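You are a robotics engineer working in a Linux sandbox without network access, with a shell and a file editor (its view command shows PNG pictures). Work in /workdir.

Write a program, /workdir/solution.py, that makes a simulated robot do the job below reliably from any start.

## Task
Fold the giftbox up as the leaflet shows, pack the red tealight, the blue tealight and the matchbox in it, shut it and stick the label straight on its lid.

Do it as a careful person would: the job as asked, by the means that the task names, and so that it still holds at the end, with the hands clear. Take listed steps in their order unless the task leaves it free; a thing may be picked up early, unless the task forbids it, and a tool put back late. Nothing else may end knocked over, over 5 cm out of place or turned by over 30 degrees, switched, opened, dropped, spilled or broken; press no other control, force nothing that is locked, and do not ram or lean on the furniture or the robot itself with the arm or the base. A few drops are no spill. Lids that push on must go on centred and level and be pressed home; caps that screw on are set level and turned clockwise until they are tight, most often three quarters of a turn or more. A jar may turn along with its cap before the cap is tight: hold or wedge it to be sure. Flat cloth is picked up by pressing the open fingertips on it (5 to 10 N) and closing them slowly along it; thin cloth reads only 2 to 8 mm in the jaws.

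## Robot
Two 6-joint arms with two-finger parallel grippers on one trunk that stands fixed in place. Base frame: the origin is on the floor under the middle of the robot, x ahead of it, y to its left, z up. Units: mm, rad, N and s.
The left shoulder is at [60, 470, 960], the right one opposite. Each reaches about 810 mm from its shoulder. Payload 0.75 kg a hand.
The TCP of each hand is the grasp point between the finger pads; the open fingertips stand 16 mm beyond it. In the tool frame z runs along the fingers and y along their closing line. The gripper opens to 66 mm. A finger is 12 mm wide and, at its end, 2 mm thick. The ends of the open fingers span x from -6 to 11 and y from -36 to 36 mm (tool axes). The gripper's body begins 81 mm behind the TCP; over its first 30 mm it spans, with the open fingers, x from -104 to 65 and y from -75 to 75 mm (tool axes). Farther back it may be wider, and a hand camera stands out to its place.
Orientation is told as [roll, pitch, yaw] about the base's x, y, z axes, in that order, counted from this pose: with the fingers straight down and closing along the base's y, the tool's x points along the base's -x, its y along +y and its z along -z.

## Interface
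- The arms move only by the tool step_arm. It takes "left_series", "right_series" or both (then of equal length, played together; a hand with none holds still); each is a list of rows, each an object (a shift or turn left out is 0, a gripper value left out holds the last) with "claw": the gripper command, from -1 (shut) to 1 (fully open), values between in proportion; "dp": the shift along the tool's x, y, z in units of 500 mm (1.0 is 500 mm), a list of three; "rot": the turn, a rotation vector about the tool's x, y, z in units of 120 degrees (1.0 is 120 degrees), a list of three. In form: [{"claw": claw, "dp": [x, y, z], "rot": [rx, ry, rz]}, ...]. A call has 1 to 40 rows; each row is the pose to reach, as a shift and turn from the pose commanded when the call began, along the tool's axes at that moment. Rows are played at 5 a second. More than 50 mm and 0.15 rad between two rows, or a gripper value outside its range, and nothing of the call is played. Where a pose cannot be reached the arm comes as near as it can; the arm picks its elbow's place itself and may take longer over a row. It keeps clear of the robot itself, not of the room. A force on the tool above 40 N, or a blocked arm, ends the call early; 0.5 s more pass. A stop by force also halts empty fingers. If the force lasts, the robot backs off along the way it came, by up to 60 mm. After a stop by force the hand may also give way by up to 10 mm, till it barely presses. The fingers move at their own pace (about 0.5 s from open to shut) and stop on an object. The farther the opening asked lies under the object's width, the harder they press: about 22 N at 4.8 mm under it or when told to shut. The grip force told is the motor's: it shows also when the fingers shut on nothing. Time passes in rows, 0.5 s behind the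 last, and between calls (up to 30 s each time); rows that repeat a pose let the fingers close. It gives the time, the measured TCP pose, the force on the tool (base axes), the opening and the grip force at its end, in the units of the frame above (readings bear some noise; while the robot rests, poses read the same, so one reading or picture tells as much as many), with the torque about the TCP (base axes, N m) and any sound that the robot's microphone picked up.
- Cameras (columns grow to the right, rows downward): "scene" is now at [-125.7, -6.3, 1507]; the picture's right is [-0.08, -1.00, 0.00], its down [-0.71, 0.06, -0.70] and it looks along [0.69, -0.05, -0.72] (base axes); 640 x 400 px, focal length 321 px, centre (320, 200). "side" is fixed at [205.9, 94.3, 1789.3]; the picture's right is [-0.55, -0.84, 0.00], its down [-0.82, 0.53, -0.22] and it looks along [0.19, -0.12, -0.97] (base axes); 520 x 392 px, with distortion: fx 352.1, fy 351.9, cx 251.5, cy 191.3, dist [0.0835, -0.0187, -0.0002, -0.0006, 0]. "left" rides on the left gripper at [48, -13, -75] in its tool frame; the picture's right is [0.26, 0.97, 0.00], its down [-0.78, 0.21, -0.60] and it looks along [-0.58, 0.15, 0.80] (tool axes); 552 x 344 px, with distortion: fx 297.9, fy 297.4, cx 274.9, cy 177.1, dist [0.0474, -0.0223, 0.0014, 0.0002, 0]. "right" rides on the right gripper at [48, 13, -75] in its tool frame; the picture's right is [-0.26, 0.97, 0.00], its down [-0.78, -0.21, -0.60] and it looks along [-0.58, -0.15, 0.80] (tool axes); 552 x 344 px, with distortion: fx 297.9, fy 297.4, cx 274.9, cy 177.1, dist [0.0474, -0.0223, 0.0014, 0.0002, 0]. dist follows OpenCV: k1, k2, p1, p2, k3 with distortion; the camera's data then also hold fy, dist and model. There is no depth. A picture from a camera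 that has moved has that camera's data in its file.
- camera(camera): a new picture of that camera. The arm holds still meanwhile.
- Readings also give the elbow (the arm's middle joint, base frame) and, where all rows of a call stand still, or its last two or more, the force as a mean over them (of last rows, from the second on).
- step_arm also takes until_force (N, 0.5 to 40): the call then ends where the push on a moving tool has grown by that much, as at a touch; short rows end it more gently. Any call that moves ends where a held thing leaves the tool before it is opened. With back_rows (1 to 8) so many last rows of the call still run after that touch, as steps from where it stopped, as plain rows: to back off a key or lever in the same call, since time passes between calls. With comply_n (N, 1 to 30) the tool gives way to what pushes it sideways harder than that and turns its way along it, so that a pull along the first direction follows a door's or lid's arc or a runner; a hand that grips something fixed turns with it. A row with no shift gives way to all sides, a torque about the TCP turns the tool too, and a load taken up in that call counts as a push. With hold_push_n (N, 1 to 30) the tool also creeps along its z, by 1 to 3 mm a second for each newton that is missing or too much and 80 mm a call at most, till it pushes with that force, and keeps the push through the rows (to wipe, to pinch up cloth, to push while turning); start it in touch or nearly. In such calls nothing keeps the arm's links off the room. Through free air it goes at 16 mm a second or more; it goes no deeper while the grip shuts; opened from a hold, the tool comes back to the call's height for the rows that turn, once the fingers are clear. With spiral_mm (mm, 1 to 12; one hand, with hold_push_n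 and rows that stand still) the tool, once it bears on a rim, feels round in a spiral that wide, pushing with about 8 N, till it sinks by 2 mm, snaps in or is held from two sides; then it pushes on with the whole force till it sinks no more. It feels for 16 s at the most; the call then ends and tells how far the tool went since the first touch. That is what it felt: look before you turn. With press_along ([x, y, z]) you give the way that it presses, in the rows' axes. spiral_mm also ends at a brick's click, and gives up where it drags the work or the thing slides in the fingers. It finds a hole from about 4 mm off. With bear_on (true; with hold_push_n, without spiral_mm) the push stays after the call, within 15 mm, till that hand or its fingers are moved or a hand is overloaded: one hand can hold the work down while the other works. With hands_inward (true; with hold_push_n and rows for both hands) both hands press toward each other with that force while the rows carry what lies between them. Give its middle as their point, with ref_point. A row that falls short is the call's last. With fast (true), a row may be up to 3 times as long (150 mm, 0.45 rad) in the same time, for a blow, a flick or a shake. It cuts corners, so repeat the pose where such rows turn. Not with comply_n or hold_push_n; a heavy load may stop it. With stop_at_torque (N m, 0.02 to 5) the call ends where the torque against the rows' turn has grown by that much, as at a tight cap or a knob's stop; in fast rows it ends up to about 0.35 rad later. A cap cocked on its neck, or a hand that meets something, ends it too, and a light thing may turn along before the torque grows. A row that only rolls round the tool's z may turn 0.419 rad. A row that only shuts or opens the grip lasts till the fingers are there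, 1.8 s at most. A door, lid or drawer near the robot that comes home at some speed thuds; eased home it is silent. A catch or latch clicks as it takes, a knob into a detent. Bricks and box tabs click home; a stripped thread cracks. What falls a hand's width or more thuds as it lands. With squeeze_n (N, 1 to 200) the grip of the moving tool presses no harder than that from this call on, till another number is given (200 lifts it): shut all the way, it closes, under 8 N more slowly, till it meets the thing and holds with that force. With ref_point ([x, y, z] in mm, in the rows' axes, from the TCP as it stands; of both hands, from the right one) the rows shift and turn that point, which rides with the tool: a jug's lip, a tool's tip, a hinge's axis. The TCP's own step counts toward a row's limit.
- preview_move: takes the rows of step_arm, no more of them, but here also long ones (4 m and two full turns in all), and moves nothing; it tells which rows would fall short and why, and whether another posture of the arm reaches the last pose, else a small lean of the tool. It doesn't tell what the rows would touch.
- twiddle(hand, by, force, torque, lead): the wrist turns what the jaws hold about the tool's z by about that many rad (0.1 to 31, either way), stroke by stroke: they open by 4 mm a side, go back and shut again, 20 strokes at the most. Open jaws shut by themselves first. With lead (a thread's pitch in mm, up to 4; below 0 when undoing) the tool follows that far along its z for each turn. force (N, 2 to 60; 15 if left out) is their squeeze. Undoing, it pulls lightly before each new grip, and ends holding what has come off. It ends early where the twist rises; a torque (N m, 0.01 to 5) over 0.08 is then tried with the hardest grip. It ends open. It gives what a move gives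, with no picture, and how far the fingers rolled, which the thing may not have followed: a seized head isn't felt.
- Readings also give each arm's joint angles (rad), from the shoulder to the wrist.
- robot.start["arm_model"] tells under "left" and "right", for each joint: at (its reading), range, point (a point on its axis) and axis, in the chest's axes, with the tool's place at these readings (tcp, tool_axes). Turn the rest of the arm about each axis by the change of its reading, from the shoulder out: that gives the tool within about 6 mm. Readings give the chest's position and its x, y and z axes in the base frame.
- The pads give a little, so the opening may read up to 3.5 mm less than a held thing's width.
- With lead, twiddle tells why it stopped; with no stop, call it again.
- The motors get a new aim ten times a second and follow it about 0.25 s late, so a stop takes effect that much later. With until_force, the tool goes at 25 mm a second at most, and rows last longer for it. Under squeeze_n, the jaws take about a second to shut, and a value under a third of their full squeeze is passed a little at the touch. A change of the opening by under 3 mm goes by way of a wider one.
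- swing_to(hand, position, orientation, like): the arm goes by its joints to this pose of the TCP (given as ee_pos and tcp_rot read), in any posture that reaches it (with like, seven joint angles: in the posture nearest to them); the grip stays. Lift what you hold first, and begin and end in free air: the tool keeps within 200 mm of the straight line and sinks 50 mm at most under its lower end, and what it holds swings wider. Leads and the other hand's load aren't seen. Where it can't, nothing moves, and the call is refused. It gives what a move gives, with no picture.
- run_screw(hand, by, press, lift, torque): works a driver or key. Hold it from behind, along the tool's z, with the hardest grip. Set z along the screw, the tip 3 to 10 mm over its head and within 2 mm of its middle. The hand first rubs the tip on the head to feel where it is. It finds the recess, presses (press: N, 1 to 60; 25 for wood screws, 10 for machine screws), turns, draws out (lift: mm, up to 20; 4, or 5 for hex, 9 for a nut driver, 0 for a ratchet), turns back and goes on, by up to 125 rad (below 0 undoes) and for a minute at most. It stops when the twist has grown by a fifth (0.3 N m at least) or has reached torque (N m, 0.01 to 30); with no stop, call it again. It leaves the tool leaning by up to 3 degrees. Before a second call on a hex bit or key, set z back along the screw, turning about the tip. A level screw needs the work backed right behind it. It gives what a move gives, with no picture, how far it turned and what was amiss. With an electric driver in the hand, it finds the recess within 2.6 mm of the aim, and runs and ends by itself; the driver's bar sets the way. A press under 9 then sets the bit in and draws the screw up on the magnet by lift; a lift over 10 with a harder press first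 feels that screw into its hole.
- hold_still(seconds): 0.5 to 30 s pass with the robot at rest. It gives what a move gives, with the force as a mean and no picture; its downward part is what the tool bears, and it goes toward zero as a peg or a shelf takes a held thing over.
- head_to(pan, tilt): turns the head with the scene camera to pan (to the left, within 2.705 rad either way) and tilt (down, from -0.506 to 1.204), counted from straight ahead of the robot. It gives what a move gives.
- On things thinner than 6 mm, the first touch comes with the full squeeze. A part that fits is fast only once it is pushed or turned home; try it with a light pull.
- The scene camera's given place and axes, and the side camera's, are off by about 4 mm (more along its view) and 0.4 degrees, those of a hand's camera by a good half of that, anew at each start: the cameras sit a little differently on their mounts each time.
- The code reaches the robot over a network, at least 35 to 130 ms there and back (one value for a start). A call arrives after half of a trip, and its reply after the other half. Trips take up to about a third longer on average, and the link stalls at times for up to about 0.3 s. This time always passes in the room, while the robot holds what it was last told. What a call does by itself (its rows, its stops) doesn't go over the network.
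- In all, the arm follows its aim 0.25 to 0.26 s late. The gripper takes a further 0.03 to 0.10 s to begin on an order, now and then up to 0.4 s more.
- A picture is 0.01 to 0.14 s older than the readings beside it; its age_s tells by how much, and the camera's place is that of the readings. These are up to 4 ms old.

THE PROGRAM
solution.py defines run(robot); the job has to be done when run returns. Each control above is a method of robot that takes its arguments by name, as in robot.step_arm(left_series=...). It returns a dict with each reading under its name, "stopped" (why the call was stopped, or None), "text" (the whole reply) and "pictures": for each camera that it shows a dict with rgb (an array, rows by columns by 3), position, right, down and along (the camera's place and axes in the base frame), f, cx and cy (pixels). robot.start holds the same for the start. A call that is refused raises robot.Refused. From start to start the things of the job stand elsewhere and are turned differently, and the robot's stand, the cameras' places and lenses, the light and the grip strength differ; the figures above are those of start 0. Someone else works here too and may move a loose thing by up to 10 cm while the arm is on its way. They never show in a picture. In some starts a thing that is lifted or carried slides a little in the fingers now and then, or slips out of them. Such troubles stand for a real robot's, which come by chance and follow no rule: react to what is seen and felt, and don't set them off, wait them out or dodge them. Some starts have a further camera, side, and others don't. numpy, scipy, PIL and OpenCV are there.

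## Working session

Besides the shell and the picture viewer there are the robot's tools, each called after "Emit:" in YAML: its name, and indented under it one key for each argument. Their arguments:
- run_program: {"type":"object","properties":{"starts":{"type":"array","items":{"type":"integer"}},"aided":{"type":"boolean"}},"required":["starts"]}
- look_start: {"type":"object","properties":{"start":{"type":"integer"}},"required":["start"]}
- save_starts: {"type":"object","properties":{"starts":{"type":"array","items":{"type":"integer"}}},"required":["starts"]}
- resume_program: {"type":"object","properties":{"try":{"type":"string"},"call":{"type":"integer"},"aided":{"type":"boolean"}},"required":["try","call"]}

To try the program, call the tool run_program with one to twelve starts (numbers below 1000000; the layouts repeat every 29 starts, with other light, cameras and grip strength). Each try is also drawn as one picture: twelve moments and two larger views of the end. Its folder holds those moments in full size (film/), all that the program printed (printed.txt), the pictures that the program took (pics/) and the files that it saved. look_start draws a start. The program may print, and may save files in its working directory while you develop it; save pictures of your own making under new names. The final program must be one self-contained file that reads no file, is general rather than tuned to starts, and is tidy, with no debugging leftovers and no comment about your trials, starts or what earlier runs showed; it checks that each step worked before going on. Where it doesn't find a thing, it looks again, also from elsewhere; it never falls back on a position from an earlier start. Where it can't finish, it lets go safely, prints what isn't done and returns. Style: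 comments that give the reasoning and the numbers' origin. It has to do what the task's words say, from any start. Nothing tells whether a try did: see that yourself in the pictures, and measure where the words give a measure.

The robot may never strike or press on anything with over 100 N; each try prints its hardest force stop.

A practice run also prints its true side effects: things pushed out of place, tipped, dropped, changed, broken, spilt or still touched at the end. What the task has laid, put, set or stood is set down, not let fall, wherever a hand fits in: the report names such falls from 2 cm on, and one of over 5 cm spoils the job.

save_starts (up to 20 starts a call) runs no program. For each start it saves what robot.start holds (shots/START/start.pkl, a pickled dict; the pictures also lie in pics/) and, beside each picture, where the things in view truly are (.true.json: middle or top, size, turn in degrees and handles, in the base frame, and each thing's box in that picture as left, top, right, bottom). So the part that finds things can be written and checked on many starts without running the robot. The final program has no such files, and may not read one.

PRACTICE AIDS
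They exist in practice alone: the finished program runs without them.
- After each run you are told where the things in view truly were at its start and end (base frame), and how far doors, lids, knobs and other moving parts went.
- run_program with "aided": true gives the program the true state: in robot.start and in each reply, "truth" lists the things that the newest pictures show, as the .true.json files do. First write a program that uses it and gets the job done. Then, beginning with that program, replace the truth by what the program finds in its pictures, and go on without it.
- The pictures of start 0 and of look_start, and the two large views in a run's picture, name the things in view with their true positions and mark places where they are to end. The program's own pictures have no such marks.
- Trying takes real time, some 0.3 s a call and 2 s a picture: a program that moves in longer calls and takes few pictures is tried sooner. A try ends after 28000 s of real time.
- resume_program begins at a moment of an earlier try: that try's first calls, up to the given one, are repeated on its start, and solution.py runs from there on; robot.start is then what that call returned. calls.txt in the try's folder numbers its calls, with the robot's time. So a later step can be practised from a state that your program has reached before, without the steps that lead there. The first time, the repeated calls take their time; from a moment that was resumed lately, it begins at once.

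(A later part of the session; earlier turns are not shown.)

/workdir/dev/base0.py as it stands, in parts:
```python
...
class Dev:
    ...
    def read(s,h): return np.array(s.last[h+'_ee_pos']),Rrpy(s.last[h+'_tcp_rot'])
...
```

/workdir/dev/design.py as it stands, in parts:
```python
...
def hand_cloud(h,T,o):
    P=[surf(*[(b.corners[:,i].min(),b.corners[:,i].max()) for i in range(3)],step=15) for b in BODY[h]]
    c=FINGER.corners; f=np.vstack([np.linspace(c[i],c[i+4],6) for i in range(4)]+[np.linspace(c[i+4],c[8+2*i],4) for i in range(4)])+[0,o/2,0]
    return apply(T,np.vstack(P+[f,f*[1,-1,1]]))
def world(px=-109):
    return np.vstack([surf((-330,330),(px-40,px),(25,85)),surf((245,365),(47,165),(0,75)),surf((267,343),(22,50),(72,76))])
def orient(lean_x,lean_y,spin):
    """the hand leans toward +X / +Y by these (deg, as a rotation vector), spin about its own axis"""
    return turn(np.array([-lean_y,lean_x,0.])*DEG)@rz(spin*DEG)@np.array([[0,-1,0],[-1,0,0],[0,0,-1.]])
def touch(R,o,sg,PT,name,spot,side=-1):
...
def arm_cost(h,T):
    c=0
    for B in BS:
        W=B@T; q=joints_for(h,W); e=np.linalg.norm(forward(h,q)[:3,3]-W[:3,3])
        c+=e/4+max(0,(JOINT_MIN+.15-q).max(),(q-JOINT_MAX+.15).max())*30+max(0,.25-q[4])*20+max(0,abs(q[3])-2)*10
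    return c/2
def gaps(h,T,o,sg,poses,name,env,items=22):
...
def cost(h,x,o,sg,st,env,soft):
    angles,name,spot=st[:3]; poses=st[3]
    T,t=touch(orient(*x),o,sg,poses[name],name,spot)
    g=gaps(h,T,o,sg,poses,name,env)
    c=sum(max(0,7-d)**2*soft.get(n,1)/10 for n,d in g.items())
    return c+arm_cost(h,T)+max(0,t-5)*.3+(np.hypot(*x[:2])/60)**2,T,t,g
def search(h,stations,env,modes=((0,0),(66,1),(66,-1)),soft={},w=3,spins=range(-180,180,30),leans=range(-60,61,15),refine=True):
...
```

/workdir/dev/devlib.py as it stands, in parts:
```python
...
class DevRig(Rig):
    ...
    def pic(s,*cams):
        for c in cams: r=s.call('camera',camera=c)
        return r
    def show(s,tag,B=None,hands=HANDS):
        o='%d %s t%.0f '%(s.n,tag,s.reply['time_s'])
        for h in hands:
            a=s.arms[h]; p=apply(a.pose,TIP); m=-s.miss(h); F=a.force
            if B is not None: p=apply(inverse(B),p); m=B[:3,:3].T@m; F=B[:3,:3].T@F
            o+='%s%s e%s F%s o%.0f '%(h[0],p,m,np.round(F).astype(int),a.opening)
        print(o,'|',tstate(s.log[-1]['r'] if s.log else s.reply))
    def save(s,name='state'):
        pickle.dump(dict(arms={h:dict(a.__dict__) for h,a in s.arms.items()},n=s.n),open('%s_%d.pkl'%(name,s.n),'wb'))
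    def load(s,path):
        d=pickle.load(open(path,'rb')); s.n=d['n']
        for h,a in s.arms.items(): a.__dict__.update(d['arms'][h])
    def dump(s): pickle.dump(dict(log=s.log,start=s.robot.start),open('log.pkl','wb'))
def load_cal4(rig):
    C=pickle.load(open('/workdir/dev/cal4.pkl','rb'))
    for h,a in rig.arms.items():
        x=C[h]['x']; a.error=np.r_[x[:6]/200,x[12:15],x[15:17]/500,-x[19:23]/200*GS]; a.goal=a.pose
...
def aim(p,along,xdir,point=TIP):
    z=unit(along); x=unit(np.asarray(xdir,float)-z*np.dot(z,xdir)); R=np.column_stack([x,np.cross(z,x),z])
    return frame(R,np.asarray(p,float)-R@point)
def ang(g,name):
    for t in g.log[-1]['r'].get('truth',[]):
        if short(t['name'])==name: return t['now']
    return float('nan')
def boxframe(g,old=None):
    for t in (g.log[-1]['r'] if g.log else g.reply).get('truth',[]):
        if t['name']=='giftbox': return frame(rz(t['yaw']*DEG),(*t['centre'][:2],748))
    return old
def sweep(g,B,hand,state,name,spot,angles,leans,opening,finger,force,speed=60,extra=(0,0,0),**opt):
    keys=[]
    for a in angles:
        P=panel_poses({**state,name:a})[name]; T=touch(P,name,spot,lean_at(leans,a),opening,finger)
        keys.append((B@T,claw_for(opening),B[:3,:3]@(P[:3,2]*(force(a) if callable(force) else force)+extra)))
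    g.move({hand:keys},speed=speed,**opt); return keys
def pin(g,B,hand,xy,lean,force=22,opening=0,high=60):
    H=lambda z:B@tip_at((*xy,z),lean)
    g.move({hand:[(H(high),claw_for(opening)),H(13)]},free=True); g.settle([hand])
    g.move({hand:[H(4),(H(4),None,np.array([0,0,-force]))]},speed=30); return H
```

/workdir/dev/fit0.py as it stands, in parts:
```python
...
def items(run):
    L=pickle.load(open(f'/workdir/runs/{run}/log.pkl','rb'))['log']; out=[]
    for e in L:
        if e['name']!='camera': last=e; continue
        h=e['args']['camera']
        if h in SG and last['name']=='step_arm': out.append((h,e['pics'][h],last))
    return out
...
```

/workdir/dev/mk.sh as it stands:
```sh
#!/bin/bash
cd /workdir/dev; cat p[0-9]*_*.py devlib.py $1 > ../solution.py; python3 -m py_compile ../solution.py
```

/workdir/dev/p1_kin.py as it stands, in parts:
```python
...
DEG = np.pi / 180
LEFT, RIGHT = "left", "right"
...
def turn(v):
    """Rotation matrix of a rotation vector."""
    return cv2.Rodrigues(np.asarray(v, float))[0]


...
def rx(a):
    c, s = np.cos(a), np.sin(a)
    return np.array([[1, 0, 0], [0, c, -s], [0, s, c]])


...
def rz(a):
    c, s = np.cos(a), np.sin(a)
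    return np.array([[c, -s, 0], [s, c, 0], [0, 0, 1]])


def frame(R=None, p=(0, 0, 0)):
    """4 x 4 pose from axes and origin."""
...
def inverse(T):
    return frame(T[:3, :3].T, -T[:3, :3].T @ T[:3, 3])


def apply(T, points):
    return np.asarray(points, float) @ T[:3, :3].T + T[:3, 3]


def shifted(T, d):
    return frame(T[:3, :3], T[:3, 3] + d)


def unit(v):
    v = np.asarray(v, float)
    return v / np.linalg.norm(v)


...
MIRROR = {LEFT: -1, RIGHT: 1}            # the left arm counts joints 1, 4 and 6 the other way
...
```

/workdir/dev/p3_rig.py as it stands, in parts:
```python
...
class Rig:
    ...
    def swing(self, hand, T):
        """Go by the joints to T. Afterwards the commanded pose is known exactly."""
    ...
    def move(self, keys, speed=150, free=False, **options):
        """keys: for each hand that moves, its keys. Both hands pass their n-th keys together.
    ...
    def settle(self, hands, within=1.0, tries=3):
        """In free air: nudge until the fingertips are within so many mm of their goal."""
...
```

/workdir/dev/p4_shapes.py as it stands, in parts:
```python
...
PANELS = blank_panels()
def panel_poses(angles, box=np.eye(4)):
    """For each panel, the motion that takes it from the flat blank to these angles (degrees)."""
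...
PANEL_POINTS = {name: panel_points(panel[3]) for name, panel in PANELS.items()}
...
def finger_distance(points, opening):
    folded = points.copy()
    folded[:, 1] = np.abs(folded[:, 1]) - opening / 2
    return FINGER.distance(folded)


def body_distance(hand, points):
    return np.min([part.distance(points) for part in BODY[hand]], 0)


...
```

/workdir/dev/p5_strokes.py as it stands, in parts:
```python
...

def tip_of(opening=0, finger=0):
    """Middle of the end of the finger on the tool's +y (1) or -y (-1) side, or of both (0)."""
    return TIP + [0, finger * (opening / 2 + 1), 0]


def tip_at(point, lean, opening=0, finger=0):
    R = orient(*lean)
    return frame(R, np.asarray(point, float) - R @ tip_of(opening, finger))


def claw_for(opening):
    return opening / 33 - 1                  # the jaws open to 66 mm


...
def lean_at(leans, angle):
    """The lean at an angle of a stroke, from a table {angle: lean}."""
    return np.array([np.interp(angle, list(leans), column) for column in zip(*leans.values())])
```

Emit:
resume_program:
  try: "020_start4"
  call: 40
  aided: true

```text
start 4: the program ran to its end; ended at 88 s after 24 calls; force stops 0; side effects: none; picture: runs/021_start4/film.png
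truly, at the start (base frame, mm): giftbox middle [339.0, -50.0, 749.0], turned -90.0 degrees; red tealight middle [524.0, 319.0, 759.0], turned 113.0 degrees; giftbox inside top [343.0, -50.0, 750.0], turned -90.0 degrees; blue tealight middle [434.0, 207.0, 759.0], turned -144.0 degrees; matchbox middle [553.0, 144.0, 756.0], turned -83.0 degrees; label middle [393.0, -355.0, 823.0], turned -90.0 degrees; giftbox right outer wall middle [339.0, -189.0, 749.0], turned to 0.0 degrees (shut 90.0, open 0.0); giftbox right front ear middle [271.0, -183.0, 749.0], turned to -0.0 degrees (shut 90.0, open 0.0); giftbox right wall top middle [339.0, -215.0, 749.0], turned to -0.0 degrees (shut 90.0, open 0.0); giftbox right back ear middle [407.0, -183.0, 749.0], turned to 0.0 degrees (shut 90.0, open 0.0); giftbox right inner wall middle [339.0, -240.0, 749.0], turned to -0.0 degrees (shut 90.0, open 0.0); giftbox front wall middle [270.0, -50.0, 749.0], turned to 0.0 degrees (shut 90.0, open 0.0); giftbox left inner wall middle [339.0, 140.0, 749.0], turned to -0.0 degrees (shut 90.0, open 0.0); giftbox left wall top middle [339.0, 115.0, 749.0], turned to -0.0 degrees (shut 90.0, open 0.0); giftbox left outer wall middle [339.0, 89.0, 749.0], turned to 0.0 degrees (shut 90.0, open 0.0); giftbox left front ear middle [271.0, 83.0, 749.0], turned to -0.0 degrees (shut 90.0, open 0.0)
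truly, at the end (base frame, mm): giftbox middle [309.0, -87.0, 749.0], turned -82.0 degrees; red tealight middle [524.0, 319.0, 759.0], turned 113.0 degrees; giftbox inside top [313.0, -87.0, 750.0], turned -82.0 degrees; blue tealight middle [434.0, 207.0, 759.0], turned -144.0 degrees; matchbox middle [553.0, 144.0, 756.0], turned -83.0 degrees; label middle [393.0, -355.0, 823.0], turned -90.0 degrees; giftbox left lid wing middle [414.0, 53.0, 800.0], turned to 1.5 degrees (shut 90.0, open 0.0); giftbox left back ear middle [353.0, 53.0, 761.0], turned to 0.9 degrees (shut 90.0, open 0.0); green project board middle [404.0, -50.0, 744.0], turned -90.0 degrees; giftbox lid middle [431.0, -70.0, 799.0], turned to -0.7 degrees (shut 90.0, open 0.0); giftbox right inner wall middle [335.0, -272.0, 767.0], turned to 28.4 degrees (shut 90.0, open 0.0); giftbox right front ear middle [261.0, -228.0, 752.0], turned to 1.4 degrees (shut 90.0, open 0.0); giftbox left outer wall middle [289.0, 51.0, 749.0], turned to 0.1 degrees (shut 90.0, open 0.0); giftbox tuck flap middle [485.0, -62.0, 834.0], turned to -0.0 degrees (shut 90.0, open 0.0); giftbox right wall top middle [332.0, -251.0, 754.0], turned to 1.0 degrees (shut 90.0, open 0.0); giftbox left wall top middle [285.0, 76.0, 749.0], turned to -0.0 degrees (shut 90.0, open 0.0)
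truly, parts that move: giftbox right outer wall turns from 90 (shut) to 0 (open) degrees: 0 at the start, -0.2 to 21.3 on the way, 5.6 at the end; giftbox right front ear turns from 90 (shut) to 0 (open) degrees: -0 at the start, -0 to 2.4 on the way, 1.4 at the end; giftbox right wall top turns from 90 (shut) to 0 (open) degrees: -0 at the start, -0 to 8.7 on the way, 1 at the end; giftbox right back ear turns from 90 (shut) to 0 (open) degrees: 0 at the start, -1.4 to 0.1 on the way, -1.4 at the end; giftbox right inner wall turns from 90 (shut) to 0 (open) degrees: -0 at the start, -0 to 57.2 on the way, 28.4 at the end; giftbox front wall turns from 90 (shut) to 0 (open) degrees: 0 at the start, 0 to 30.1 on the way, 7.1 at the end; giftbox left inner wall turns from 90 (shut) to 0 (open) degrees: -0 at the start, -0 to -0 on the way, -0 at the end; giftbox left wall top turns from 90 (shut) to 0 (open) degrees: -0 at the start, -0 to -0 on the way, -0 at the end
41 off t58 l[-144.1   84.9  131.8] e[-0.2  1.9 -0.1] F[0 0 2] o66 r[213.4 -10.3  84. ] e[-1.6 11.7 -2. ] F[ 0  0 -3] o33  | Lbear 0.4, Lout 0.5, Lwing 0.6, Rin 29, Rout 6.1, Rwall top 1.4, box [340 -43 755] -90 t7
47 pin t65 l[-144.7   84.5  130.4] e[-0.8  1.5 -1.5] F[-1  0  1] o66 r[ 49.9 -25.3   4.3] e[-0.1 -0.3  0.3] F[ 5 -4 24] o0  | Lbear 0.4, Lwing 0.6, Rin 29, Rout 6.1, Rwall top 1.3, b 7.0, box [340 -43 749] -90 t0, f 7.1
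51 in t71 l[-122.    87.5   28.5] e[-3.9  5.7  1.5] F[-5 -3  6] o66  | Lbear 3.1, Lout 0.5, Lwing 0.6, Rout 6.1, b 7.1, box [340 -43 749] -90 t0, f 7.1
52 in t72 l[-109.7   95.    28.4] e[-11.5  13.2   1.4] F[-7 -2  5] o66  | Lbear 2.7, Lout 0.5, Lwing 0.6, Rout 6.1, Rwall top 1.3, b 7.3, box [340 -43 749] -90 t0, f 7.1
53 in t73 l[-97.8 103.9  28.4] e[-19.6  22.1   1.4] F[-15  -5   8] o66  | Lbear -0.6, Rout 5.8, Rwall top 1.2, b 7.9, box [342 -44 749] -91 t0, f 7.1
55 up 45 t75 l[-94.7  96.8  49.2] e[-12.5  19.1   2.1] F[-6  1  2] o66  | Lbear 4.7, Lwing 2.2, Rout 5.8, Rwall top 1.2, b 27, box [342 -44 749] -92 t0, f 7.1, lid -0.4
56 up 70 t77 l[-93.8  78.4  64.9] e[-10.1  17.7   3.8] F[-4  2  3] o66  | Lwing 1.4, Rout 5.8, Rwall top 1.2, b 55, box [342 -44 749] -92 t0, f 7.1
57 up 100 t78 l[-90.4  66.4  66.1] e[-11.8  22.    3.3] F[-2  7 -2] o66  | Lbear 1.2, Lwing 1.3, Rbear -1.4, Rout 5.6, b 73, box [341 -43 749] -91 t0, f 7.1, lid -13
59 bias t79 l[-90.   66.4  65. ] e[-11.4  21.5   5.2] F[-4  5  6] o66  | Lbear 5.9, Lwing 1.3, Rbear -1.4, Rout 5.6, b 73, box [341 -43 749] -91 t0, f 7.1, lid -14
60 gone t82 l[-75.1  37.7  57.1] e[ 3.5 -7.2 -2.7] F[0 0 1] o66 r[200.1 -49.1 122.1] e[0.1 0.9 2.1] F[-3  3 -1] o0  | Lbear 0.9, Lwing 1.3, Rfear 2.3, Rin 28, b 34, box [312 -64 757] -80 t4, lid -0.7
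61 up 120 t83 l[-71.9  30.4  48.7] e[ 0.7 -3.3 -2.4] F[-1  1 -3] o66  | Lbear 0.9, Lwing 1.3, Rfear 2.4, Rin 28, b 34, box [308 -73 756] -79 t3, lid -0.7
62 up 143 t85 l[-70.2  19.7  34.8] e[-0.5 -1.7 -3.5] F[-2 -3  0] o66  | Lbear 0.9, Lwing 1.8, Rfear 1.7, Rin 28, b 34, box [299 -85 754] -77 t2, lid -0.7
64 back t88 l[-84.3  60.3  59.5] e[-0.9  1.2  0.7] F[ 0 -1  1] o66  | Lbear 0.9, Lwing 1.5, Rfear 1.4, Rin 28, Rwall top 1.0, box [309 -87 749] -82 t0, lid -0.7
```

```bash
cd /workdir/dev
cat >> devlib.py <<'EOF'
def flap_under(g,B,hand,Y):
    s=MIRROR[hand]; F=lambda x,y,z:B[:3,:3]@np.array([x,y,z],float)
    def P(x,z,roll=12,op=66): return B@aim((s*x,Y,z),(-s*np.sin(roll*DEG),0,-np.cos(roll*DEG)),(0,-1,0),np.array([4.5,-op/2*s,16.]))
    g.move({hand:[(P(220,40),1),P(220,10)]},free=True); g.settle([hand])
    N=6
    g.move({hand:[P(220,1),(P(220,1),1,F(0,0,-4)),(P(213,1),1,F(-s*2,0,-4)),(P(213,1),1,F(-s*N,0,-3)),(P(213,1),1,F(-s*N,0,-3))]},speed=20)
    g.move({hand:[(P(213,7),1,F(-s*N,0,0)),P(213,7),P(222,7)]},speed=20); g.show('lifted',B,[hand])
    g.move({hand:[P(222,7,30),P(221,1,30),(P(220,1,30),1,F(0,0,-3))]},speed=60)
    g.move({hand:[(P(208,1,30),1,F(-2*s,0,-3))]},speed=20); g.show('under',B,[hand])
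    return P
EOF
cat > e16.py <<'EOF'
def run(robot):
    g=DevRig(robot); load_cal4(g); B=frame(rz(-90*DEG),(339,-50,748))
    F=lambda x,y,z:B[:3,:3]@np.array([x,y,z],float)
    g.swing(LEFT,B@tip_at((-190,0,100),(-12,0,0))); g.swing(RIGHT,B@tip_at((20,0,80),(25,0,0)))
    H=pin(g,B,RIGHT,(20,0),(25,0,0))
    P=flap_under(g,B,LEFT,0)
    g.move({LEFT:[(P(205,2,30,o),o/33-1) for o in(56,46,36,28,22,18,18)]+[(P(205+(181-205)*t,2+24*t,30,18*(1-t)),18*(1-t)/33-1) for t in np.linspace(0,1,7)]},speed=60); g.show('pinch',B,[LEFT])
    def grip(skew,Y,out=0,al=70,d=24):
        PT=panel_poses({('top',-1):10,('inner',-1):al-10})['inner',-1]
        u=PT[:3,:3]@[-np.cos(skew*DEG),np.sin(skew*DEG),0]; n=PT[:3,2]
        R=np.column_stack([np.cross(n,-u),n,-u]); R=R if R[1,0]<0 else R*[-1,-1,1]
        return frame(R,apply(PT,[-168-d,Y,1])+u*out-R@[4.5,0,12])
    g.move({LEFT:[B@grip(0,0,d=26)]},speed=40); g.show('steep',B,[LEFT]); g.save()
    def roll(a,y,G,lift=0):
        p=np.array([0,y,1.]); R=rx(a*DEG); return B@frame(R,p-R@p+R@[0,0,lift])@G
    def regrip(a,y,G0,G1):
        g.move({LEFT:[(roll(a,y,G0),claw_for(14)),roll(a,y,G0),roll(a,y,G0),roll(a,y,G1),roll(a,y,G1),roll(a,y,G1),(roll(a,y,G1),-1),roll(a,y,G1),roll(a,y,G1)]},speed=100); g.show('regrip',B,[LEFT])
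    G=grip(15,15); regrip(0,0,grip(0,0,d=26),G)
    def pin2(y,lean,o,x=20):
        H=lambda z:B@tip_at((x,y,z),lean)
        g.move({RIGHT:[(H(50),claw_for(o)),H(18)]},free=True); g.settle([RIGHT])
        g.move({RIGHT:[H(4),(H(4),None,np.array([0,0,-24]))]},speed=30); g.show('pin',B,[RIGHT]); return H
    g.move({RIGHT:[H(4),H(50)]})
    H=pin2(-72,(15,0,0),0)
    for a in(15,26,34,42):
        g.move({LEFT:[roll(a,-46,G,2)]},speed=60); g.show('roll %d'%a,B,[LEFT])
    g.move({LEFT:[roll(20,-46,G),roll(8,-46,G),roll(0,-46,G)]},speed=80); g.show('down',B,[LEFT])
    G1=grip(-18,-15); regrip(0,0,G,G1); G=G1
    g.move({RIGHT:[H(4),H(50)]})
    H=pin2(76,(25,25,0),0,30); g.save()
    for a in(15,30,40,50):
        g.move({LEFT:[roll(-a,46,G,2)]},speed=60); g.show('roll %d'%a,B,[LEFT])
    g.move({LEFT:[roll(-35,46,G),roll(-19,46,G)]},speed=80); g.show('down',B,[LEFT])
    G1=grip(-45,-15); regrip(-19,46,G,G1); G=G1
    for a in(40,55,65,75,85):
        g.move({LEFT:[roll(-a,46,G,2)]},speed=60); g.show('roll %d'%a,B,[LEFT])
    g.pic('scene')
    g.move({LEFT:[roll(-65,46,G),roll(-45,46,G)]},speed=80); g.show('down',B,[LEFT])
    g.save(); g.dump()
EOF
./mk.sh e16.py
```

```text
(no output)
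```

Emit:
run_program:
  starts: [4]
  aided: true

```text
start 4: the program ran to its end; ended at 75 s after 47 calls; force stops 0; side effects: giftbox back is still touched; giftbox left inner is still touched; picture: runs/022_start4/film.png
truly, at the start (base frame, mm): giftbox middle [339.0, -50.0, 749.0], turned -90.0 degrees; red tealight middle [524.0, 319.0, 759.0], turned 113.0 degrees; giftbox inside top [343.0, -50.0, 750.0], turned -90.0 degrees; blue tealight middle [434.0, 207.0, 759.0], turned -144.0 degrees; matchbox middle [553.0, 144.0, 756.0], turned -83.0 degrees; label middle [393.0, -355.0, 823.0], turned -90.0 degrees; giftbox right outer wall middle [339.0, -189.0, 749.0], turned to 0.0 degrees (shut 90.0, open 0.0); giftbox right front ear middle [271.0, -183.0, 749.0], turned to -0.0 degrees (shut 90.0, open 0.0); giftbox right wall top middle [339.0, -215.0, 749.0], turned to -0.0 degrees (shut 90.0, open 0.0); giftbox right back ear middle [407.0, -183.0, 749.0], turned to 0.0 degrees (shut 90.0, open 0.0); giftbox right inner wall middle [339.0, -240.0, 749.0], turned to -0.0 degrees (shut 90.0, open 0.0); giftbox front wall middle [270.0, -50.0, 749.0], turned to 0.0 degrees (shut 90.0, open 0.0); giftbox left inner wall middle [339.0, 140.0, 749.0], turned to -0.0 degrees (shut 90.0, open 0.0); giftbox left wall top middle [339.0, 115.0, 749.0], turned to -0.0 degrees (shut 90.0, open 0.0); giftbox left outer wall middle [339.0, 89.0, 749.0], turned to 0.0 degrees (shut 90.0, open 0.0); giftbox left front ear middle [271.0, 83.0, 749.0], turned to -0.0 degrees (shut 90.0, open 0.0)
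truly, at the end (base frame, mm): giftbox middle [355.0, -45.0, 780.0], turned -89.0 degrees; red tealight middle [524.0, 319.0, 759.0], turned 113.0 degrees; giftbox inside top [358.0, -45.0, 778.0], turned -89.0 degrees; blue tealight middle [434.0, 207.0, 759.0], turned -144.0 degrees; matchbox middle [553.0, 144.0, 756.0], turned -83.0 degrees; label middle [393.0, -355.0, 823.0], turned -90.0 degrees; giftbox left inner wall middle [372.0, 129.0, 804.0], turned to 52.6 degrees (shut 90.0, open 0.0); giftbox left wall top middle [357.0, 119.0, 787.0], turned to 7.1 degrees (shut 90.0, open 0.0); giftbox back wall middle [412.0, -44.0, 749.0], turned to 42.1 degrees (shut 90.0, open 0.0); green project board middle [404.0, -50.0, 744.0], turned -90.0 degrees; giftbox left outer wall middle [354.0, 94.0, 783.0], turned to 11.4 degrees (shut 90.0, open 0.0); giftbox lid middle [481.0, -42.0, 750.0], turned to 1.3 degrees (shut 90.0, open 0.0); giftbox left front ear middle [304.0, 86.0, 828.0], turned to 0.1 degrees (shut 90.0, open 0.0); giftbox left back ear middle [407.0, 89.0, 749.0], turned to 0.3 degrees (shut 90.0, open 0.0); giftbox right back ear middle [414.0, -177.0, 749.0], turned to 0.7 degrees (shut 90.0, open 0.0); giftbox right lid wing middle [485.0, -167.0, 750.0], turned to 0.6 degrees (shut 90.0, open 0.0)
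truly, parts that move: giftbox right outer wall turns from 90 (shut) to 0 (open) degrees: 0 at the start, 0 to 0.6 on the way, 0.5 at the end; giftbox right front ear turns from 90 (shut) to 0 (open) degrees: -0 at the start, -0 to 0.2 on the way, 0.2 at the end; giftbox right wall top turns from 90 (shut) to 0 (open) degrees: -0 at the start, -0 to -0 on the way, -0 at the end; giftbox right back ear turns from 90 (shut) to 0 (open) degrees: 0 at the start, 0 to 0.7 on the way, 0.7 at the end; giftbox right inner wall turns from 90 (shut) to 0 (open) degrees: -0 at the start, -0 to -0 on the way, -0 at the end; giftbox front wall turns from 90 (shut) to 0 (open) degrees: 0 at the start, 0 to 41 on the way, 9.3 at the end; giftbox left inner wall turns from 90 (shut) to 0 (open) degrees: -0 at the start, -0 to 68.8 on the way, 52.6 at the end; giftbox left wall top turns from 90 (shut) to 0 (open) degrees: -0 at the start, -0 to 12.9 on the way, 7.1 at the end
 42 t40 l[-172.8  -15.2   60.8] e[2.  0.9 3.5] F[ 6  4 -2] o1  | Lin 51, Lout 11, Lwall top 7.1, Rout 0.5, box [328 -49 779] -90 t41, f 41
28 down t43 l[-173.6   15.1   23. ] e[1.2 1.2 2.2] F[-3 -4  1] o1  | Lin 55, Lout 6.9, Lwall top 7.4, Rout 0.6, box [340 -49 749] -90 t0
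29 regrip t47 l[-174.3  -14.1   24.1] e[ 0.6 -0.4  3.2] F[ 3  3 -1] o1  | Lin 56, Lout 5.9, Lwall top 8.2, Rout 0.5, b -0.4, box [339 -48 754] -90 t7, f 6.6
34 pin t54 r[26.9 78.1  6.2] e[-3.1  2.1  2.2] F[ 3 -4 20] o0  | Lin 52, Lout 10, Lwall top 7.2, b -1.0, box [342 -47 749] -88 t0, lid 1.6
35 roll 15 t55 l[-174.    -7.1   38.2] e[ 0.9 -1.   0.6] F[-3 -6  2] o1  | Lin 52, Lout 11, Lwall top 7.3, Rbear 0.4, b 14, box [344 -47 760] -88 t14, lid 1.3
36 roll 30 t57 l[-174.5    5.6   51.6] e[0.4 0.5 1.8] F[-2 -4  1] o1  | Lin 51, Lout 13, Lwall top 7.3, Rbear 0.4, b 29, box [348 -46 771] -88 t29, lid 1.3
37 roll 40 t58 l[-174.9   15.3   57.7] e[-0.1  1.   1.5] F[-3 -5  1] o1  | Lin 50, Lout 13, Lwall top 7.3, Rbear 0.4, b 39, box [353 -46 778] -88 t39, lid 1.3
38 roll 50 t59 l[-175.3   26.    62.5] e[-0.5  1.7  1.7] F[-3 -5  0] o1  | Lin 49, Lout 14, Lwall top 7.3, Rbear 0.4, b 48, box [358 -46 783] -88 t48, lid 1.3
39 down t61 l[-175.3   -4.1   40. ] e[-0.5 -0.   0.8] F[ 4  3 -3] o1  | Lin 54, Lout 8.3, Lwall top 7.6, Rbear 0.4, b 18, box [345 -46 763] -88 t18, lid 1.2
40 regrip t65 l[-176.3   -2.9   38.4] e[-1.2 -0.7 -1.2] F[1 1 1] o1  | Lin 55, Lout 7.1, Lwall top 8.2, Rbear 0.7, b 17, box [344 -46 762] -89 t17, lid 1.1
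41 roll 40 t67 l[-175.9   14.9   56.8] e[-0.8 -1.2  0.9] F[-4 -5  3] o1  | Lin 51, Lout 12, Lwall top 8.0, Rbear 0.7, b 37, box [352 -45 777] -89 t37, lid 1.1
42 roll 55 t69 l[-175.8   31.6   63.9] e[-0.6  0.4  2.2] F[-5 -6  2] o1  | Lin 49, Lout 15, Lwall top 7.8, Rbear 0.7, b 52, box [360 -45 785] -89 t52, lid 1.1
43 roll 65 t70 l[-176.    43.3   65.4] e[-0.8  1.2  2. ] F[-4 -5  0] o1  | Lin 48, Lout 16, Lwall top 7.3, Rbear 0.7, b 62, box [367 -45 789] -89 t62, lid 1.1
44 roll 75 t71 l[-176.2   55.    64.9] e[-1.   2.1  1.8] F[-5 -5  1] o1  | Lin 47, Lout 17, Lwall top 7.3, Rbear 0.7, b 71, box [374 -45 793] -89 t71, lid 1.1
45 roll 85 t72 l[-176.5   66.4   64.1] e[-1.3  2.8  3.2] F[-4 -6  3] o1  | Lbear -1.9, Lin 47, Lout 17, Lwall top 7.3, Rbear 0.7, Rwing 0.6, b 80, box [382 -45 796] -89 t81, lid 1.6
47 down t75 l[-176.4   19.4   58.2] e[-1.3 -0.1  1.4] F[2 3 0] o1  | Lin 53, Lout 11, Lwall top 7.1, Rbear 0.7, Rwing 0.6, b 42, box [355 -45 780] -89 t42, lid 1.3
```

```bash
cd /workdir; head -14 runs/022_start4/printed.txt; ls runs/022_start4 runs/022_start4/pics | tr '\n' ' '
```

```text
12 lifted t16 l[-188.9   -1.1   13.5] e[ 0.8 -1.1 -0.3] F[ 3  3 -3] o66  | Lin 0.9, Lout 0.9, Lwall top 1.0, box [339 -50 749] -90 t0
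14 under t19 l[-182.2    4.5   18.3] e[-2.8  4.5  0.8] F[-4 -2  3] o66  | Lin 1.6, Lout 2.9, Lwall top 1.8, box [339 -50 749] -90 t0
15 pinch t23 l[-180.8    0.3   28.1] e[0.2 0.3 2.1] F[ 0  0 -3] o1  | Lin 44, Lout 2.5, Lwall top 13, box [339 -50 749] -90 t0
16 steep t25 l[-177.1    0.7   26.5] e[-1.6  0.7  4. ] F[-8 -7 10] o1  | Lin 69, Lwall top 1.5, box [339 -50 749] -90 t0
17 regrip t28 l[-173.1   15.1   22.9] e[1.7 1.1 2.2] F[-3 -4  1] o1  | Lin 54, Lout 7.3, Lwall top 8.6, box [339 -50 749] -90 t0
23 pin t35 r[ 19.4 -71.7   4. ] e[-0.6  0.3 -0. ] F[ 4  0 19] o0  | Lin 54, Lout 7.3, Lwall top 8.5, box [340 -50 749] -90 t0
24 roll 15 t37 l[-172.9    7.4   40.1] e[1.9 1.1 2.5] F[ 4  4 -2] o1  | Lin 53, Lout 9, Lwall top 7.3, box [338 -50 761] -90 t15, f 15
25 roll 26 t38 l[-173.2   -1.3   49.2] e[1.6 0.3 2.4] F[ 6  4 -2] o1  | Lin 53, Lout 10, Lwall top 7.2, Rout 0.4, box [335 -50 769] -90 t26, f 26
26 roll 34 t39 l[-173.3   -7.5   54.8] e[1.5 0.9 2.2] F[ 5  3 -2] o1  | Lin 53, Lout 10, Lwall top 7.2, Rout 0.5, box [332 -50 774] -90 t34, f 34
27 roll 42 t40 l[-172.8  -15.2   60.8] e[2.  0.9 3.5] F[ 6  4 -2] o1  | Lin 51, Lout 11, Lwall top 7.1, Rout 0.5, box [328 -49 779] -90 t41, f 41
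28 down t43 l[-173.6   15.1   23. ] e[1.2 1.2 2.2] F[-3 -4  1] o1  | Lin 55, Lout 6.9, Lwall top 7.4, Rout 0.6, box [340 -49 749] -90 t0
29 regrip t47 l[-174.3  -14.1   24.1] e[ 0.6 -0.4  3.2] F[ 3  3 -1] o1  | Lin 56, Lout 5.9, Lwall top 8.2, Rout 0.5, b -0.4, box [339 -48 754] -90 t7, f 6.6
34 pin t54 r[26.9 78.1  6.2] e[-3.1  2.1  2.2] F[ 3 -4 20] o0  | Lin 52, Lout 10, Lwall top 7.2, b -1.0, box [342 -47 749] -88 t0, lid 1.6
35 roll 15 t55 l[-174.    -7.1   38.2] e[ 0.9 -1.   0.6] F[-3 -6  2] o1  | Lin 52, Lout 11, Lwall top 7.3, Rbear 0.4, b 14, box [344 -47 760] -88 t14, lid 1.3
runs/022_start4: calls.txt film film.png log.pkl pics printed.txt solution.py state_16.pkl state_34.pkl state_47.pkl  runs/022_start4/pics: 000_left.json 000_left.png 000_right.json 000_right.png 000_scene.json 000_scene.png 000_side.json 000_side.png 058_scene.json 058_scene.png 
```

```bash
cd /workdir/dev
python3 - <<'EOF'
import re
s=open('design.py').read()
a=s.index('def orient'); b=s.index('BS=')
s=s[:a]+'''def touch2(x,o,sg,PT,name,spot):
    T=touch(PT,name,spot,x,o,sg); return T,-(apply(inverse(PT),apply(T,tip_of(o,sg)))[2])
'''+s[b:]
s=s.replace('touch(orient(*x),o,sg,','touch2(x,o,sg,')
s=s.replace("    c=sum(max(0,7-d)","    if sg and name in('back',):\n        p=apply(inverse(poses[name]),apply(T,tip_of(o,-sg))); g['idle']=min(9,-p[2]) if abs(p[0])<160 else 9\n    c=sum(max(0,7-d)")
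open('design.py','w').write(s)
EOF
cat > t.py <<'EOF'
from design import *
import sys
k=sys.argv[1]
def st(base,name,spot,angs): return [({**base,name:a},name,spot) for a in angs]
if k=='f':
  for px in(-109,-145):
    pin=tip_at((70,15,4),(30,0,0))
    search(LEFT,st({'back':42},'front',(-70,-87),(25,45,70,95,120,143)),np.vstack([world(px),hand_cloud(RIGHT,pin,0)]),modes=((66,1),(66,-1)))
if k=='b':
  for sp in((-102,84),(-100,96)):
    search(LEFT,[(a,n,s) for a,n,s in st({'front':88},'back',sp,(42,58,75,95,120,143))],world(),soft={('back ear',-1):.2,('wing',-1):.5})
EOF
export OMP_NUM_THREADS=1 OPENBLAS_NUM_THREADS=1; time (python3 t.py f > /tmp/a & python3 t.py b > /tmp/b; wait); cat /tmp/a /tmp/b
```

```text
mode 66 1 J 33.2
   25 [-3  3 89] c27.6 arm0.0 t15 {'floor': 0, 'env': -6, 'mat': 2}
   45 [-4  5 89] c1.0 arm0.0 t8 {}
   70 [-5  4 91] c0.0 arm0.0 t3 {}
   95 [-7  1 95] c0.0 arm0.0 t1 {}
   120 [-8 -1 94] c0.0 arm0.0 t1 {}
   143 [-5 -2 96] c0.0 arm0.0 t1 {}
mode 66 -1 J 31.1
   25 [ -2 -29 -90] c25.9 arm0.0 t5 {'env': -9}
   45 [ -4   5 -90] c1.0 arm0.0 t8 {}
   70 [ -4   3 -88] c0.0 arm0.0 t3 {}
   95 [ -6   1 -87] c0.0 arm0.0 t1 {}
   120 [ -7   0 -84] c0.0 arm0.0 t1 {}
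   143 [ -7  -3 -83] c0.0 arm0.0 t1 {}
mode 66 1 J 3.7
   25 [-10  -2  89] c2.2 arm0.0 t12 {}
   45 [-10  -9  88] c0.1 arm0.0 t5 {}
   70 [-9 -6 90] c0.0 arm0.0 t2 {}
   95 [-9 -5 93] c0.0 arm0.0 t1 {}
   120 [-9 -2 93] c0.0 arm0.0 t1 {}
   143 [-7 -2 95] c0.0 arm0.0 t1 {}
mode 66 -1 J 3.3
   25 [  0  -7 -89] c1.9 arm0.0 t10 {}
   45 [  0 -10 -90] c0.0 arm0.0 t5 {}
   70 [ -2  -9 -92] c0.0 arm0.0 t2 {}
   95 [ -2  -9 -92] c0.0 arm0.0 t1 {}
   120 [ -2  -9 -90] c0.0 arm0.0 t1 {}
   143 [ -3  -8 -88] c0.0 arm0.0 t1 {}
mode 0 0 J 52.9
   42 [-42  11 -45] c19.9 arm0.1 t18 {'lid': -1, ('back ear', -1): -1, ('wing', -1): -5}
   58 [-51   7 -53] c13.3 arm0.0 t13 {'lid': 3, ('back ear', -1): -1, ('wing', -1): -5}
   75 [-49  28 -71] c7.6 arm1.5 t5 {'lid': 4, ('back ear', -1): 1, ('wing', -1): -2}
   95 [-47  26 -83] c2.1 arm0.0 t3 {'lid': 5, ('back ear', -1): 2, ('wing', -1): 4}
   120 [-32  23 -90] c0.5 arm0.0 t3 {}
   143 [-24  18 -88] c0.3 arm0.0 t2 {}
mode 66 1 J 39.6
   42 [-45 -16  32] c14.3 arm0.0 t21 {'lid': 0, ('back ear', -1): -6, 'idle': 4}
   58 [-53  -5  50] c7.7 arm0.0 t16 {('back ear', -1): -3, ('wing', -1): 2}
   75 [-62  17  20] c4.5 arm0.0 t7 {'lid': 4, ('back ear', -1): 0, ('wing', -1): 3}
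   95 [-53  23   4] c2.6 arm0.0 t4 {'lid': 4, ('back ear', -1): 3, ('wing', -1): 5}
   120 [-36  22  -4] c0.9 arm0.0 t3 {}
   143 [-30  17  -4] c0.6 arm0.0 t2 {}
mode 66 -1 J 48.9
   42 [ -45  -15 -150] c15.3 arm0.0 t25 {'lid': 0, ('back ear', -1): -6}
   58 [ -58    4 -134] c10.1 arm2.8 t15 {('back ear', -1): -2, ('wing', -1): 2}
   75 [ -67    2 -150] c9.0 arm2.7 t11 {'lid': 5, ('back ear', -1): -4, ('wing', -1): 5}
   95 [ -62   28 -196] c1.9 arm0.0 t4 {('back ear', -1): 2}
   120 [-47  31 152] c1.3 arm0.0 t3 {('back ear', -1): 4}
   143 [-39  22 150] c0.9 arm0.0 t3 {}
mode 0 0 J 30.2
   42 [ -2 -17 -64] c5.8 arm0.0 t2 {'lid': 0, ('wing', -1): 2}
   58 [  3 -23 -30] c4.6 arm0.0 t3 {'lid': 1, ('wing', -1): 3}
   75 [  3 -29 -26] c5.4 arm0.0 t4 {'lid': 0, ('wing', -1): 3}
   95 [-24  17 -10] c2.8 arm0.0 t4 {'lid': 3, ('wing', -1): 3}
   120 [-15  15  -1] c1.2 arm0.0 t3 {'lid': 4, ('wing', -1): 5}
   143 [-13  11  10] c0.7 arm0.0 t2 {'lid': 5}
mode 66 1 J 24.0
   42 [ -14   -1 -180] c3.2 arm0.0 t3 {'lid': 2}
   58 [ -15  -15 -180] c3.5 arm0.0 t3 {'lid': 2, ('wing', -1): 4}
   75 [ -11  -26 -172] c4.5 arm0.0 t3 {'lid': 1, ('wing', -1): 4}
   95 [ -12   18 -165] c1.8 arm0.0 t4 {'lid': 3}
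   120 [ -15   14 -167] c0.9 arm0.0 t3 {'lid': 4}
   143 [ -15    9 -168] c0.8 arm0.0 t2 {'lid': 4}
mode 66 -1 J 18.5
   42 [-15  -7  -5] c3.3 arm0.0 t3 {'lid': 1}
   58 [-11 -21  -3] c3.7 arm0.0 t3 {'lid': 1}
   75 [-13 -30   3] c4.3 arm0.0 t3 {'lid': 1, ('wing', -1): 3}
   95 [-15  16  -2] c2.0 arm0.0 t4 {'lid': 3, ('wing', -1): 4}
   120 [-16  10   8] c0.8 arm0.0 t4 {'lid': 4}
   143 [-17   5  10] c0.7 arm0.0 t2 {'lid': 4}
real	0m30.161s
user	0m51.233s
sys	0m0.207s
```

```bash
cd /workdir/dev; python3 - <<'EOF'
s=open('design.py').read()
s=s.replace("    c=sum(max(0,7-d)**2*soft.get(n,1)/10 for n,d in g.items())\n","""    c=0; I=inverse(T)
    for n,sc in soft.items():
        par,pt,way,_=PANELS[n]; p=apply(inverse(poses[n]),hand_cloud(h,T,o)) if 0 else None
        for a in range(0,61,4):
            piv=np.array([*pt,1.]); R=turn(a*DEG*np.array([way[1],-way[0],0.])); p=apply(I@poses[n]@frame(R,piv-R@piv),PANEL_POINTS[n]).astype(np.float32)
            if min(body_distance(h,p).min(),finger_distance(p,o).min())>.5: break
        g.pop(n); c+=(a/sc)**2; g['D'+str(n[0])]=-a
    c+=sum(max(0,(4 if n=='lid' else 7)-d)**2/10 for n,d in g.items() if n[0]!='D')
""")
s=s.replace("max(0,t-5)*.3","max(0,t-8)*.2")
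open('design.py','w').write(s)
EOF
cat > t.py <<'EOF'
from design import *
import sys
k=sys.argv[1]
def st(base,name,spot,angs): return [({**base,name:a},name,spot) for a in angs]
sp=(-104,80) if k=='f' else (-104,72)
search(LEFT,st({'front':88},'back',sp,(50,65,80,100,120,143)),world(),soft={('back ear',-1):20,('wing',-1):8},modes=((0,0),(66,1),(66,-1)),leans=range(-60,46,15))
EOF
export OMP_NUM_THREADS=1 OPENBLAS_NUM_THREADS=1; time (python3 t.py f > /tmp/a & python3 t.py b > /tmp/b; wait); cat /tmp/a /tmp/b
```

```text
mode 0 0 J 48.7
   50 [ -43   22 -122] c29.3 arm1.8 t16 {'Dback ear': 0, 'Dwing': -40}
   65 [ -45   30 -147] c8.6 arm2.7 t8 {'lid': 5, 'Dback ear': -16, 'Dwing': -16}
   80 [ -42   28 -151] c3.2 arm1.3 t6 {'lid': 5, 'Dback ear': -8, 'Dwing': -8}
   100 [ -33   20 -152] c0.4 arm0.0 t4 {'lid': 4, 'Dback ear': 0, 'Dwing': 0}
   120 [ -21   13 -151] c0.2 arm0.0 t4 {'lid': 4, 'Dback ear': 0, 'Dwing': 0}
   143 [ -16   10 -148] c0.1 arm0.0 t2 {'Dback ear': 0, 'Dwing': 0}
mode 66 1 J 30.4
   50 [-44   4  56] c8.5 arm0.0 t17 {'lid': 3, 'Dback ear': -48, 'Dwing': 0}
   65 [-50   3  45] c5.6 arm0.0 t13 {'Dback ear': -40, 'Dwing': 0}
   80 [-53  14  28] c1.5 arm0.0 t7 {'Dback ear': -16, 'Dwing': 0}
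   100 [-42  13  25] c0.5 arm0.0 t5 {'lid': 5, 'Dback ear': 0, 'Dwing': 0}
   120 [-28   7  27] c0.2 arm0.0 t3 {'lid': 4, 'Dback ear': 0, 'Dwing': 0}
   143 [-22   5  29] c0.1 arm0.0 t2 {'Dback ear': 0, 'Dwing': 0}
mode 66 -1 J 29.3
   50 [ 13 -46 -87] c2.6 arm0.8 t1 {'lid': 1, 'Dback ear': 0, 'Dwing': 0}
   65 [ -57   16 -147] c6.1 arm2.8 t10 {'Dback ear': -28, 'Dwing': 0}
   80 [ -63   18 -173] c4.4 arm2.6 t6 {'lid': 5, 'Dback ear': -16, 'Dwing': 0}
   100 [ -61   19 -184] c1.2 arm0.0 t5 {'Dback ear': -4, 'Dwing': 0}
   120 [ -55   13 -186] c0.9 arm0.0 t4 {'Dback ear': 0, 'Dwing': 0}
   143 [ -51    7 -184] c0.7 arm0.0 t3 {'Dback ear': 0, 'Dwing': 0}
mode 0 0 J 65.0
   50 [-47  25 -92] c39.0 arm2.5 t17 {'mat': -2, 'Dback ear': -4, 'Dwing': -40}
   65 [-48  32 -92] c9.2 arm3.2 t7 {'lid': 4, 'mat': 4, 'Dback ear': 0, 'Dwing': -16}
   80 [-51  23 -87] c2.1 arm0.1 t4 {'lid': 4, 'Dback ear': -8, 'Dwing': -8}
   100 [-32  15 -89] c0.3 arm0.0 t3 {'lid': 4, 'Dback ear': 0, 'Dwing': 0}
   120 [-21  11 -88] c0.2 arm0.0 t3 {'Dback ear': 0, 'Dwing': 0}
   143 [-17   8 -87] c0.1 arm0.0 t2 {'Dback ear': 0, 'Dwing': 0}
mode 66 1 J 34.7
   50 [-50 -14  27] c13.4 arm0.4 t16 {'lid': 0, 'idle': 1, 'Dback ear': -48, 'Dwing': 0}
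   65 [-50  -1  45] c5.8 arm0.0 t13 {'Dback ear': -40, 'Dwing': 0}
   80 [-48  14  33] c1.7 arm0.0 t8 {'Dback ear': -20, 'Dwing': 0}
   100 [-35  13  29] c0.4 arm0.0 t4 {'Dback ear': 0, 'Dwing': 0}
   120 [-26   9  29] c0.2 arm0.0 t3 {'Dback ear': 0, 'Dwing': 0}
   143 [-21   4  33] c0.1 arm0.0 t2 {'Dback ear': 0, 'Dwing': 0}
mode 66 -1 J 32.7
   50 [ 14 -45 -86] c2.3 arm0.9 t1 {'lid': 1, 'Dback ear': 0, 'Dwing': 0}
   65 [ -44  -14 -121] c13.4 arm0.3 t25 {'lid': 4, 'Dback ear': -60, 'Dwing': 0}
   80 [ -52   21 -137] c3.3 arm1.2 t8 {'Dback ear': -20, 'Dwing': -4}
   100 [ -52   17 -124] c0.9 arm0.0 t4 {'Dback ear': -4, 'Dwing': 0}
   120 [ -36   11 -123] c0.4 arm0.0 t1 {'Dback ear': 0, 'Dwing': 0}
   143 [ -29    7 -122] c0.3 arm0.0 t1 {'Dback ear': 0, 'Dwing': 0}
real	0m22.079s
user	0m43.179s
sys	0m0.075s
```

```bash
cd /workdir/dev; python3 - <<'EOF'
s=open('p5_strokes.py').read()
s=s.replace('''def tip_of(''','''def lean_of(R):
    """The inverse of orient."""
    tilt = np.cross([0, 0, 1], -R[:, 2])
    tilt *= np.arccos(np.clip(-R[2, 2], -1, 1)) / max(np.linalg.norm(tilt), 1e-9)
    rest = turn(-tilt) @ R @ orient(0, 0, 0).T
    return np.array([tilt[1], -tilt[0], np.arctan2(rest[1, 0], rest[0, 0])]) / DEG


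def tip_of(''')
open('p5_strokes.py','w').write(s)
EOF
cat > t.py <<'EOF'
from design import *
W=world()
sc=[]
for th,lam,psi,o in((42,55,20,66),(60,55,15,66),(80,55,10,50),(100,52,5,40),(120,50,-5,36)):
    u=np.array([-np.sin(lam*DEG),np.cos(lam*DEG)*np.sin(psi*DEG),np.cos(lam*DEG)*np.cos(psi*DEG)]); n=np.array([0,-np.sin(th*DEG),np.cos(th*DEG)])
    y=-unit(n-u*(n@u)); R=np.column_stack([np.cross(y,-u),y,-u]); x=lean_of(R)
    a={'front':88,'back':th}
    c,T,t,g=cost(LEFT,x,o,1,(a,'back',(-102,80),panel_poses(a)),W,{('back ear',-1):20,('wing',-1):8})
    print(th,x.round(),'%.1f'%arm_cost(LEFT,T),round(t),{n:round(float(d)) for n,d in g.items() if d<7})
for x,tip,o in(((25,0,0),(195,-10,4),0),((25,-10,0),(185,-20,4),0),((14,0,90),(200,0,4),60),((14,0,-90),(200,0,4),60),((25,-5,45),(190,0,4),50),((25,-5,-45),(190,0,4),50),((30,0,0),(165,0,4),0),((30,-10,0),(150,-30,4),0)):
    T=tip_at(tip,x); G={}
    for th in range(40,146,5):
        for n,d in gaps(RIGHT,T,o,0,panel_poses({'front':88,'back':th}),('inner',1),W).items(): G[n]=min(G.get(n,99),d)
    print(x,tip,{n:round(float(d)) for n,d in G.items() if d<10})
EOF
python3 t.py
```

```text
42 [-56.  13. -56.] 0.0 5 {'lid': 3, 'idle': -61, 'Dback ear': -12, 'Dwing': -16}
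60 [-55.  10. -70.] 0.0 3 {'lid': 2, 'idle': -65, 'Dback ear': -4, 'Dwing': -8}
80 [-55.   7. -85.] 0.0 1 {'lid': 3, 'idle': -51, 'Dback ear': 0, 'Dwing': 0}
100 [-52.   4. -99.] 0.0 1 {'lid': 4, 'idle': -40, 'Dback ear': 0, 'Dwing': 0}
120 [ -50.   -4. -112.] 2.8 1 {'lid': 5, 'idle': -36, 'Dback ear': 0, 'Dwing': 0}
(25, 0, 0) (195, -10, 4) {'env': -6, 'mat': 5}
(25, -10, 0) (185, -20, 4) {'env': 6, 'mat': 4}
(14, 0, 90) (200, 0, 4) {'lid': 5, 'tuck': 7, ('wing', 1): 9, 'env': -1, 'mat': 5}
(14, 0, -90) (200, 0, 4) {'env': -10, 'mat': 5}
(25, -5, 45) (190, 0, 4) {'env': -12, 'mat': -2}
(25, -5, -45) (190, 0, 4) {'env': -7, 'mat': -5}
(30, 0, 0) (165, 0, 4) {('outer', 1): 5, ('top', 1): 3, ('wing', 1): 1, 'env': -13, 'mat': 5}
(30, -10, 0) (150, -30, 4) {('outer', 1): 4, ('top', 1): 9, ('front ear', 1): 1, ('wing', 1): 8, 'env': -4, 'mat': 4}
```

```bash
cd /workdir/dev; cat > e17.py <<'EOF'
def run(robot):
    g=DevRig(robot); g.load('/workdir/runs/022_start4/state_47.pkl'); B=frame(rz(-89*DEG),(341,-46,748))
    F=lambda x,y,z:B[:3,:3]@np.array([x,y,z],float)
    L,R=g.arms[LEFT],g.arms[RIGHT]; T=R.goal
    g.move({RIGHT:[T,shifted(T,F(0,10,25)),shifted(T,F(60,10,110)),B@tip_at((150,15,130),(30,0,0))]}); g.show('off',B)
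    p=np.array([0,46,1.]); G=inverse(B)@L.goal
    def roll(a): R=rx(a*DEG); return B@frame(R,p-R@p)@G
    g.move({LEFT:[roll(15),roll(30),roll(45)]},speed=80); g.show('down',B,[LEFT])
    H=pin(g,B,RIGHT,(70,15),(30,0,0)); g.show('pin',B,[RIGHT])
    T=L.goal
    g.move({LEFT:[(T,1),T,T,shifted(T,F(-12,0,4)),shifted(T,F(-20,0,70))]},speed=80); g.show('released',B,[LEFT])
    B=boxframe(g,B)
    leans={9:(-8,-20,90),45:(-8,-12,90),95:(-8,-8,90),143:(-8,-8,90)}
    g.swing(LEFT,B@tip_at((-70,-102,80),leans[9],66,1)); g.save()
    E=lambda y,z:B@tip_at((-70,y,z),leans[9],66,1)
    g.move({LEFT:[E(-102,10)]},free=True); g.settle([LEFT])
    g.move({LEFT:[E(-102,1),(E(-102,1),1,F(0,0,-3)),(E(-91,1),1,F(0,3,-3)),(E(-91,1),1,F(0,3,-3))]},speed=30); g.show('edge',B,[LEFT])
    def edge(a):
        P=panel_poses({'front':a})['front']; Rr=orient(*lean_at(leans,a))
        return (B@frame(Rr,apply(P,[-70,-93,0])-Rr@[4.5,33.5,8]),1,F(0,2,0)+F(*P[:3,2])*3)
    for rng in((14,20,28),(36,44,52,60,68)):
        g.move({LEFT:[edge(a) for a in rng]},speed=50); g.show('front %d'%rng[-1],B,[LEFT])
    for rng in((78,88,98,108),(118,128,136,143,143)):
        sweep(g,B,LEFT,{},'front',(-70,-85),rng,leans,66,1,4); g.show('front %d'%rng[-1],B,[LEFT])
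    sweep(g,B,LEFT,{},'front',(-70,-85),(130,115,100,88,78),leans,66,1,0); g.move({LEFT:[shifted(L.goal,F(0,0,70))]}); g.show('rest',B,[LEFT])
    g.move({RIGHT:[H(4),H(70),B@tip_at((185,-20,70),(25,-10,0))]})
    H=pin(g,B,RIGHT,(185,-20),(25,-10,0),28); g.show('pin',B,[RIGHT]); B=boxframe(g,B)
    leans={42:(-58,12,-25),60:(-57,12,-45),80:(-55,10,-70),100:(-52,4,-90),118:(-50,-2,-100)}
    a0=ang(g,'b'); a0=42 if np.isnan(a0) else a0
    T=touch(panel_poses({'back':a0-8})['back'],'back',(-102,80),leans[42],56,1); n=panel_poses({'back':a0})['back'][:3,2]
    g.move({LEFT:[B@tip_at((-170,0,130),(-25,0,60))]})
    g.swing(LEFT,B@shifted(T,[-90,0,90]))
    g.move({LEFT:[(B@shifted(T,[-75,10,15]),claw_for(56))]},free=True); g.settle([LEFT]); g.save()
    g.move({LEFT:[B@shifted(T,[-45,10,8]),B@T]},speed=40); g.show('in',B,[LEFT]); g.pic('scene',LEFT)
    for rng in((44,52,60,68),(76,84,92,100),(106,112,118,118)):
        sweep(g,B,LEFT,{},'back',(-102,80),rng,leans,56,1,lambda a:min(4,(a-40)/8),extra=(0,0,-.5)); g.show('back %d'%rng[-1],B,[LEFT])
    g.pic('scene')
    sweep(g,B,LEFT,{},'back',(-102,80),(108,96,84,72,62),leans,56,1,0); g.show('rest',B,[LEFT])
    T=inverse(B)@L.goal
    g.move({LEFT:[B@shifted(T,[-45,6,12]),B@shifted(T,[-75,6,25])]},speed=60); g.show('out',B,[LEFT]); g.save(); g.dump()
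EOF
./mk.sh e17.py
```

```text
(no output)
```

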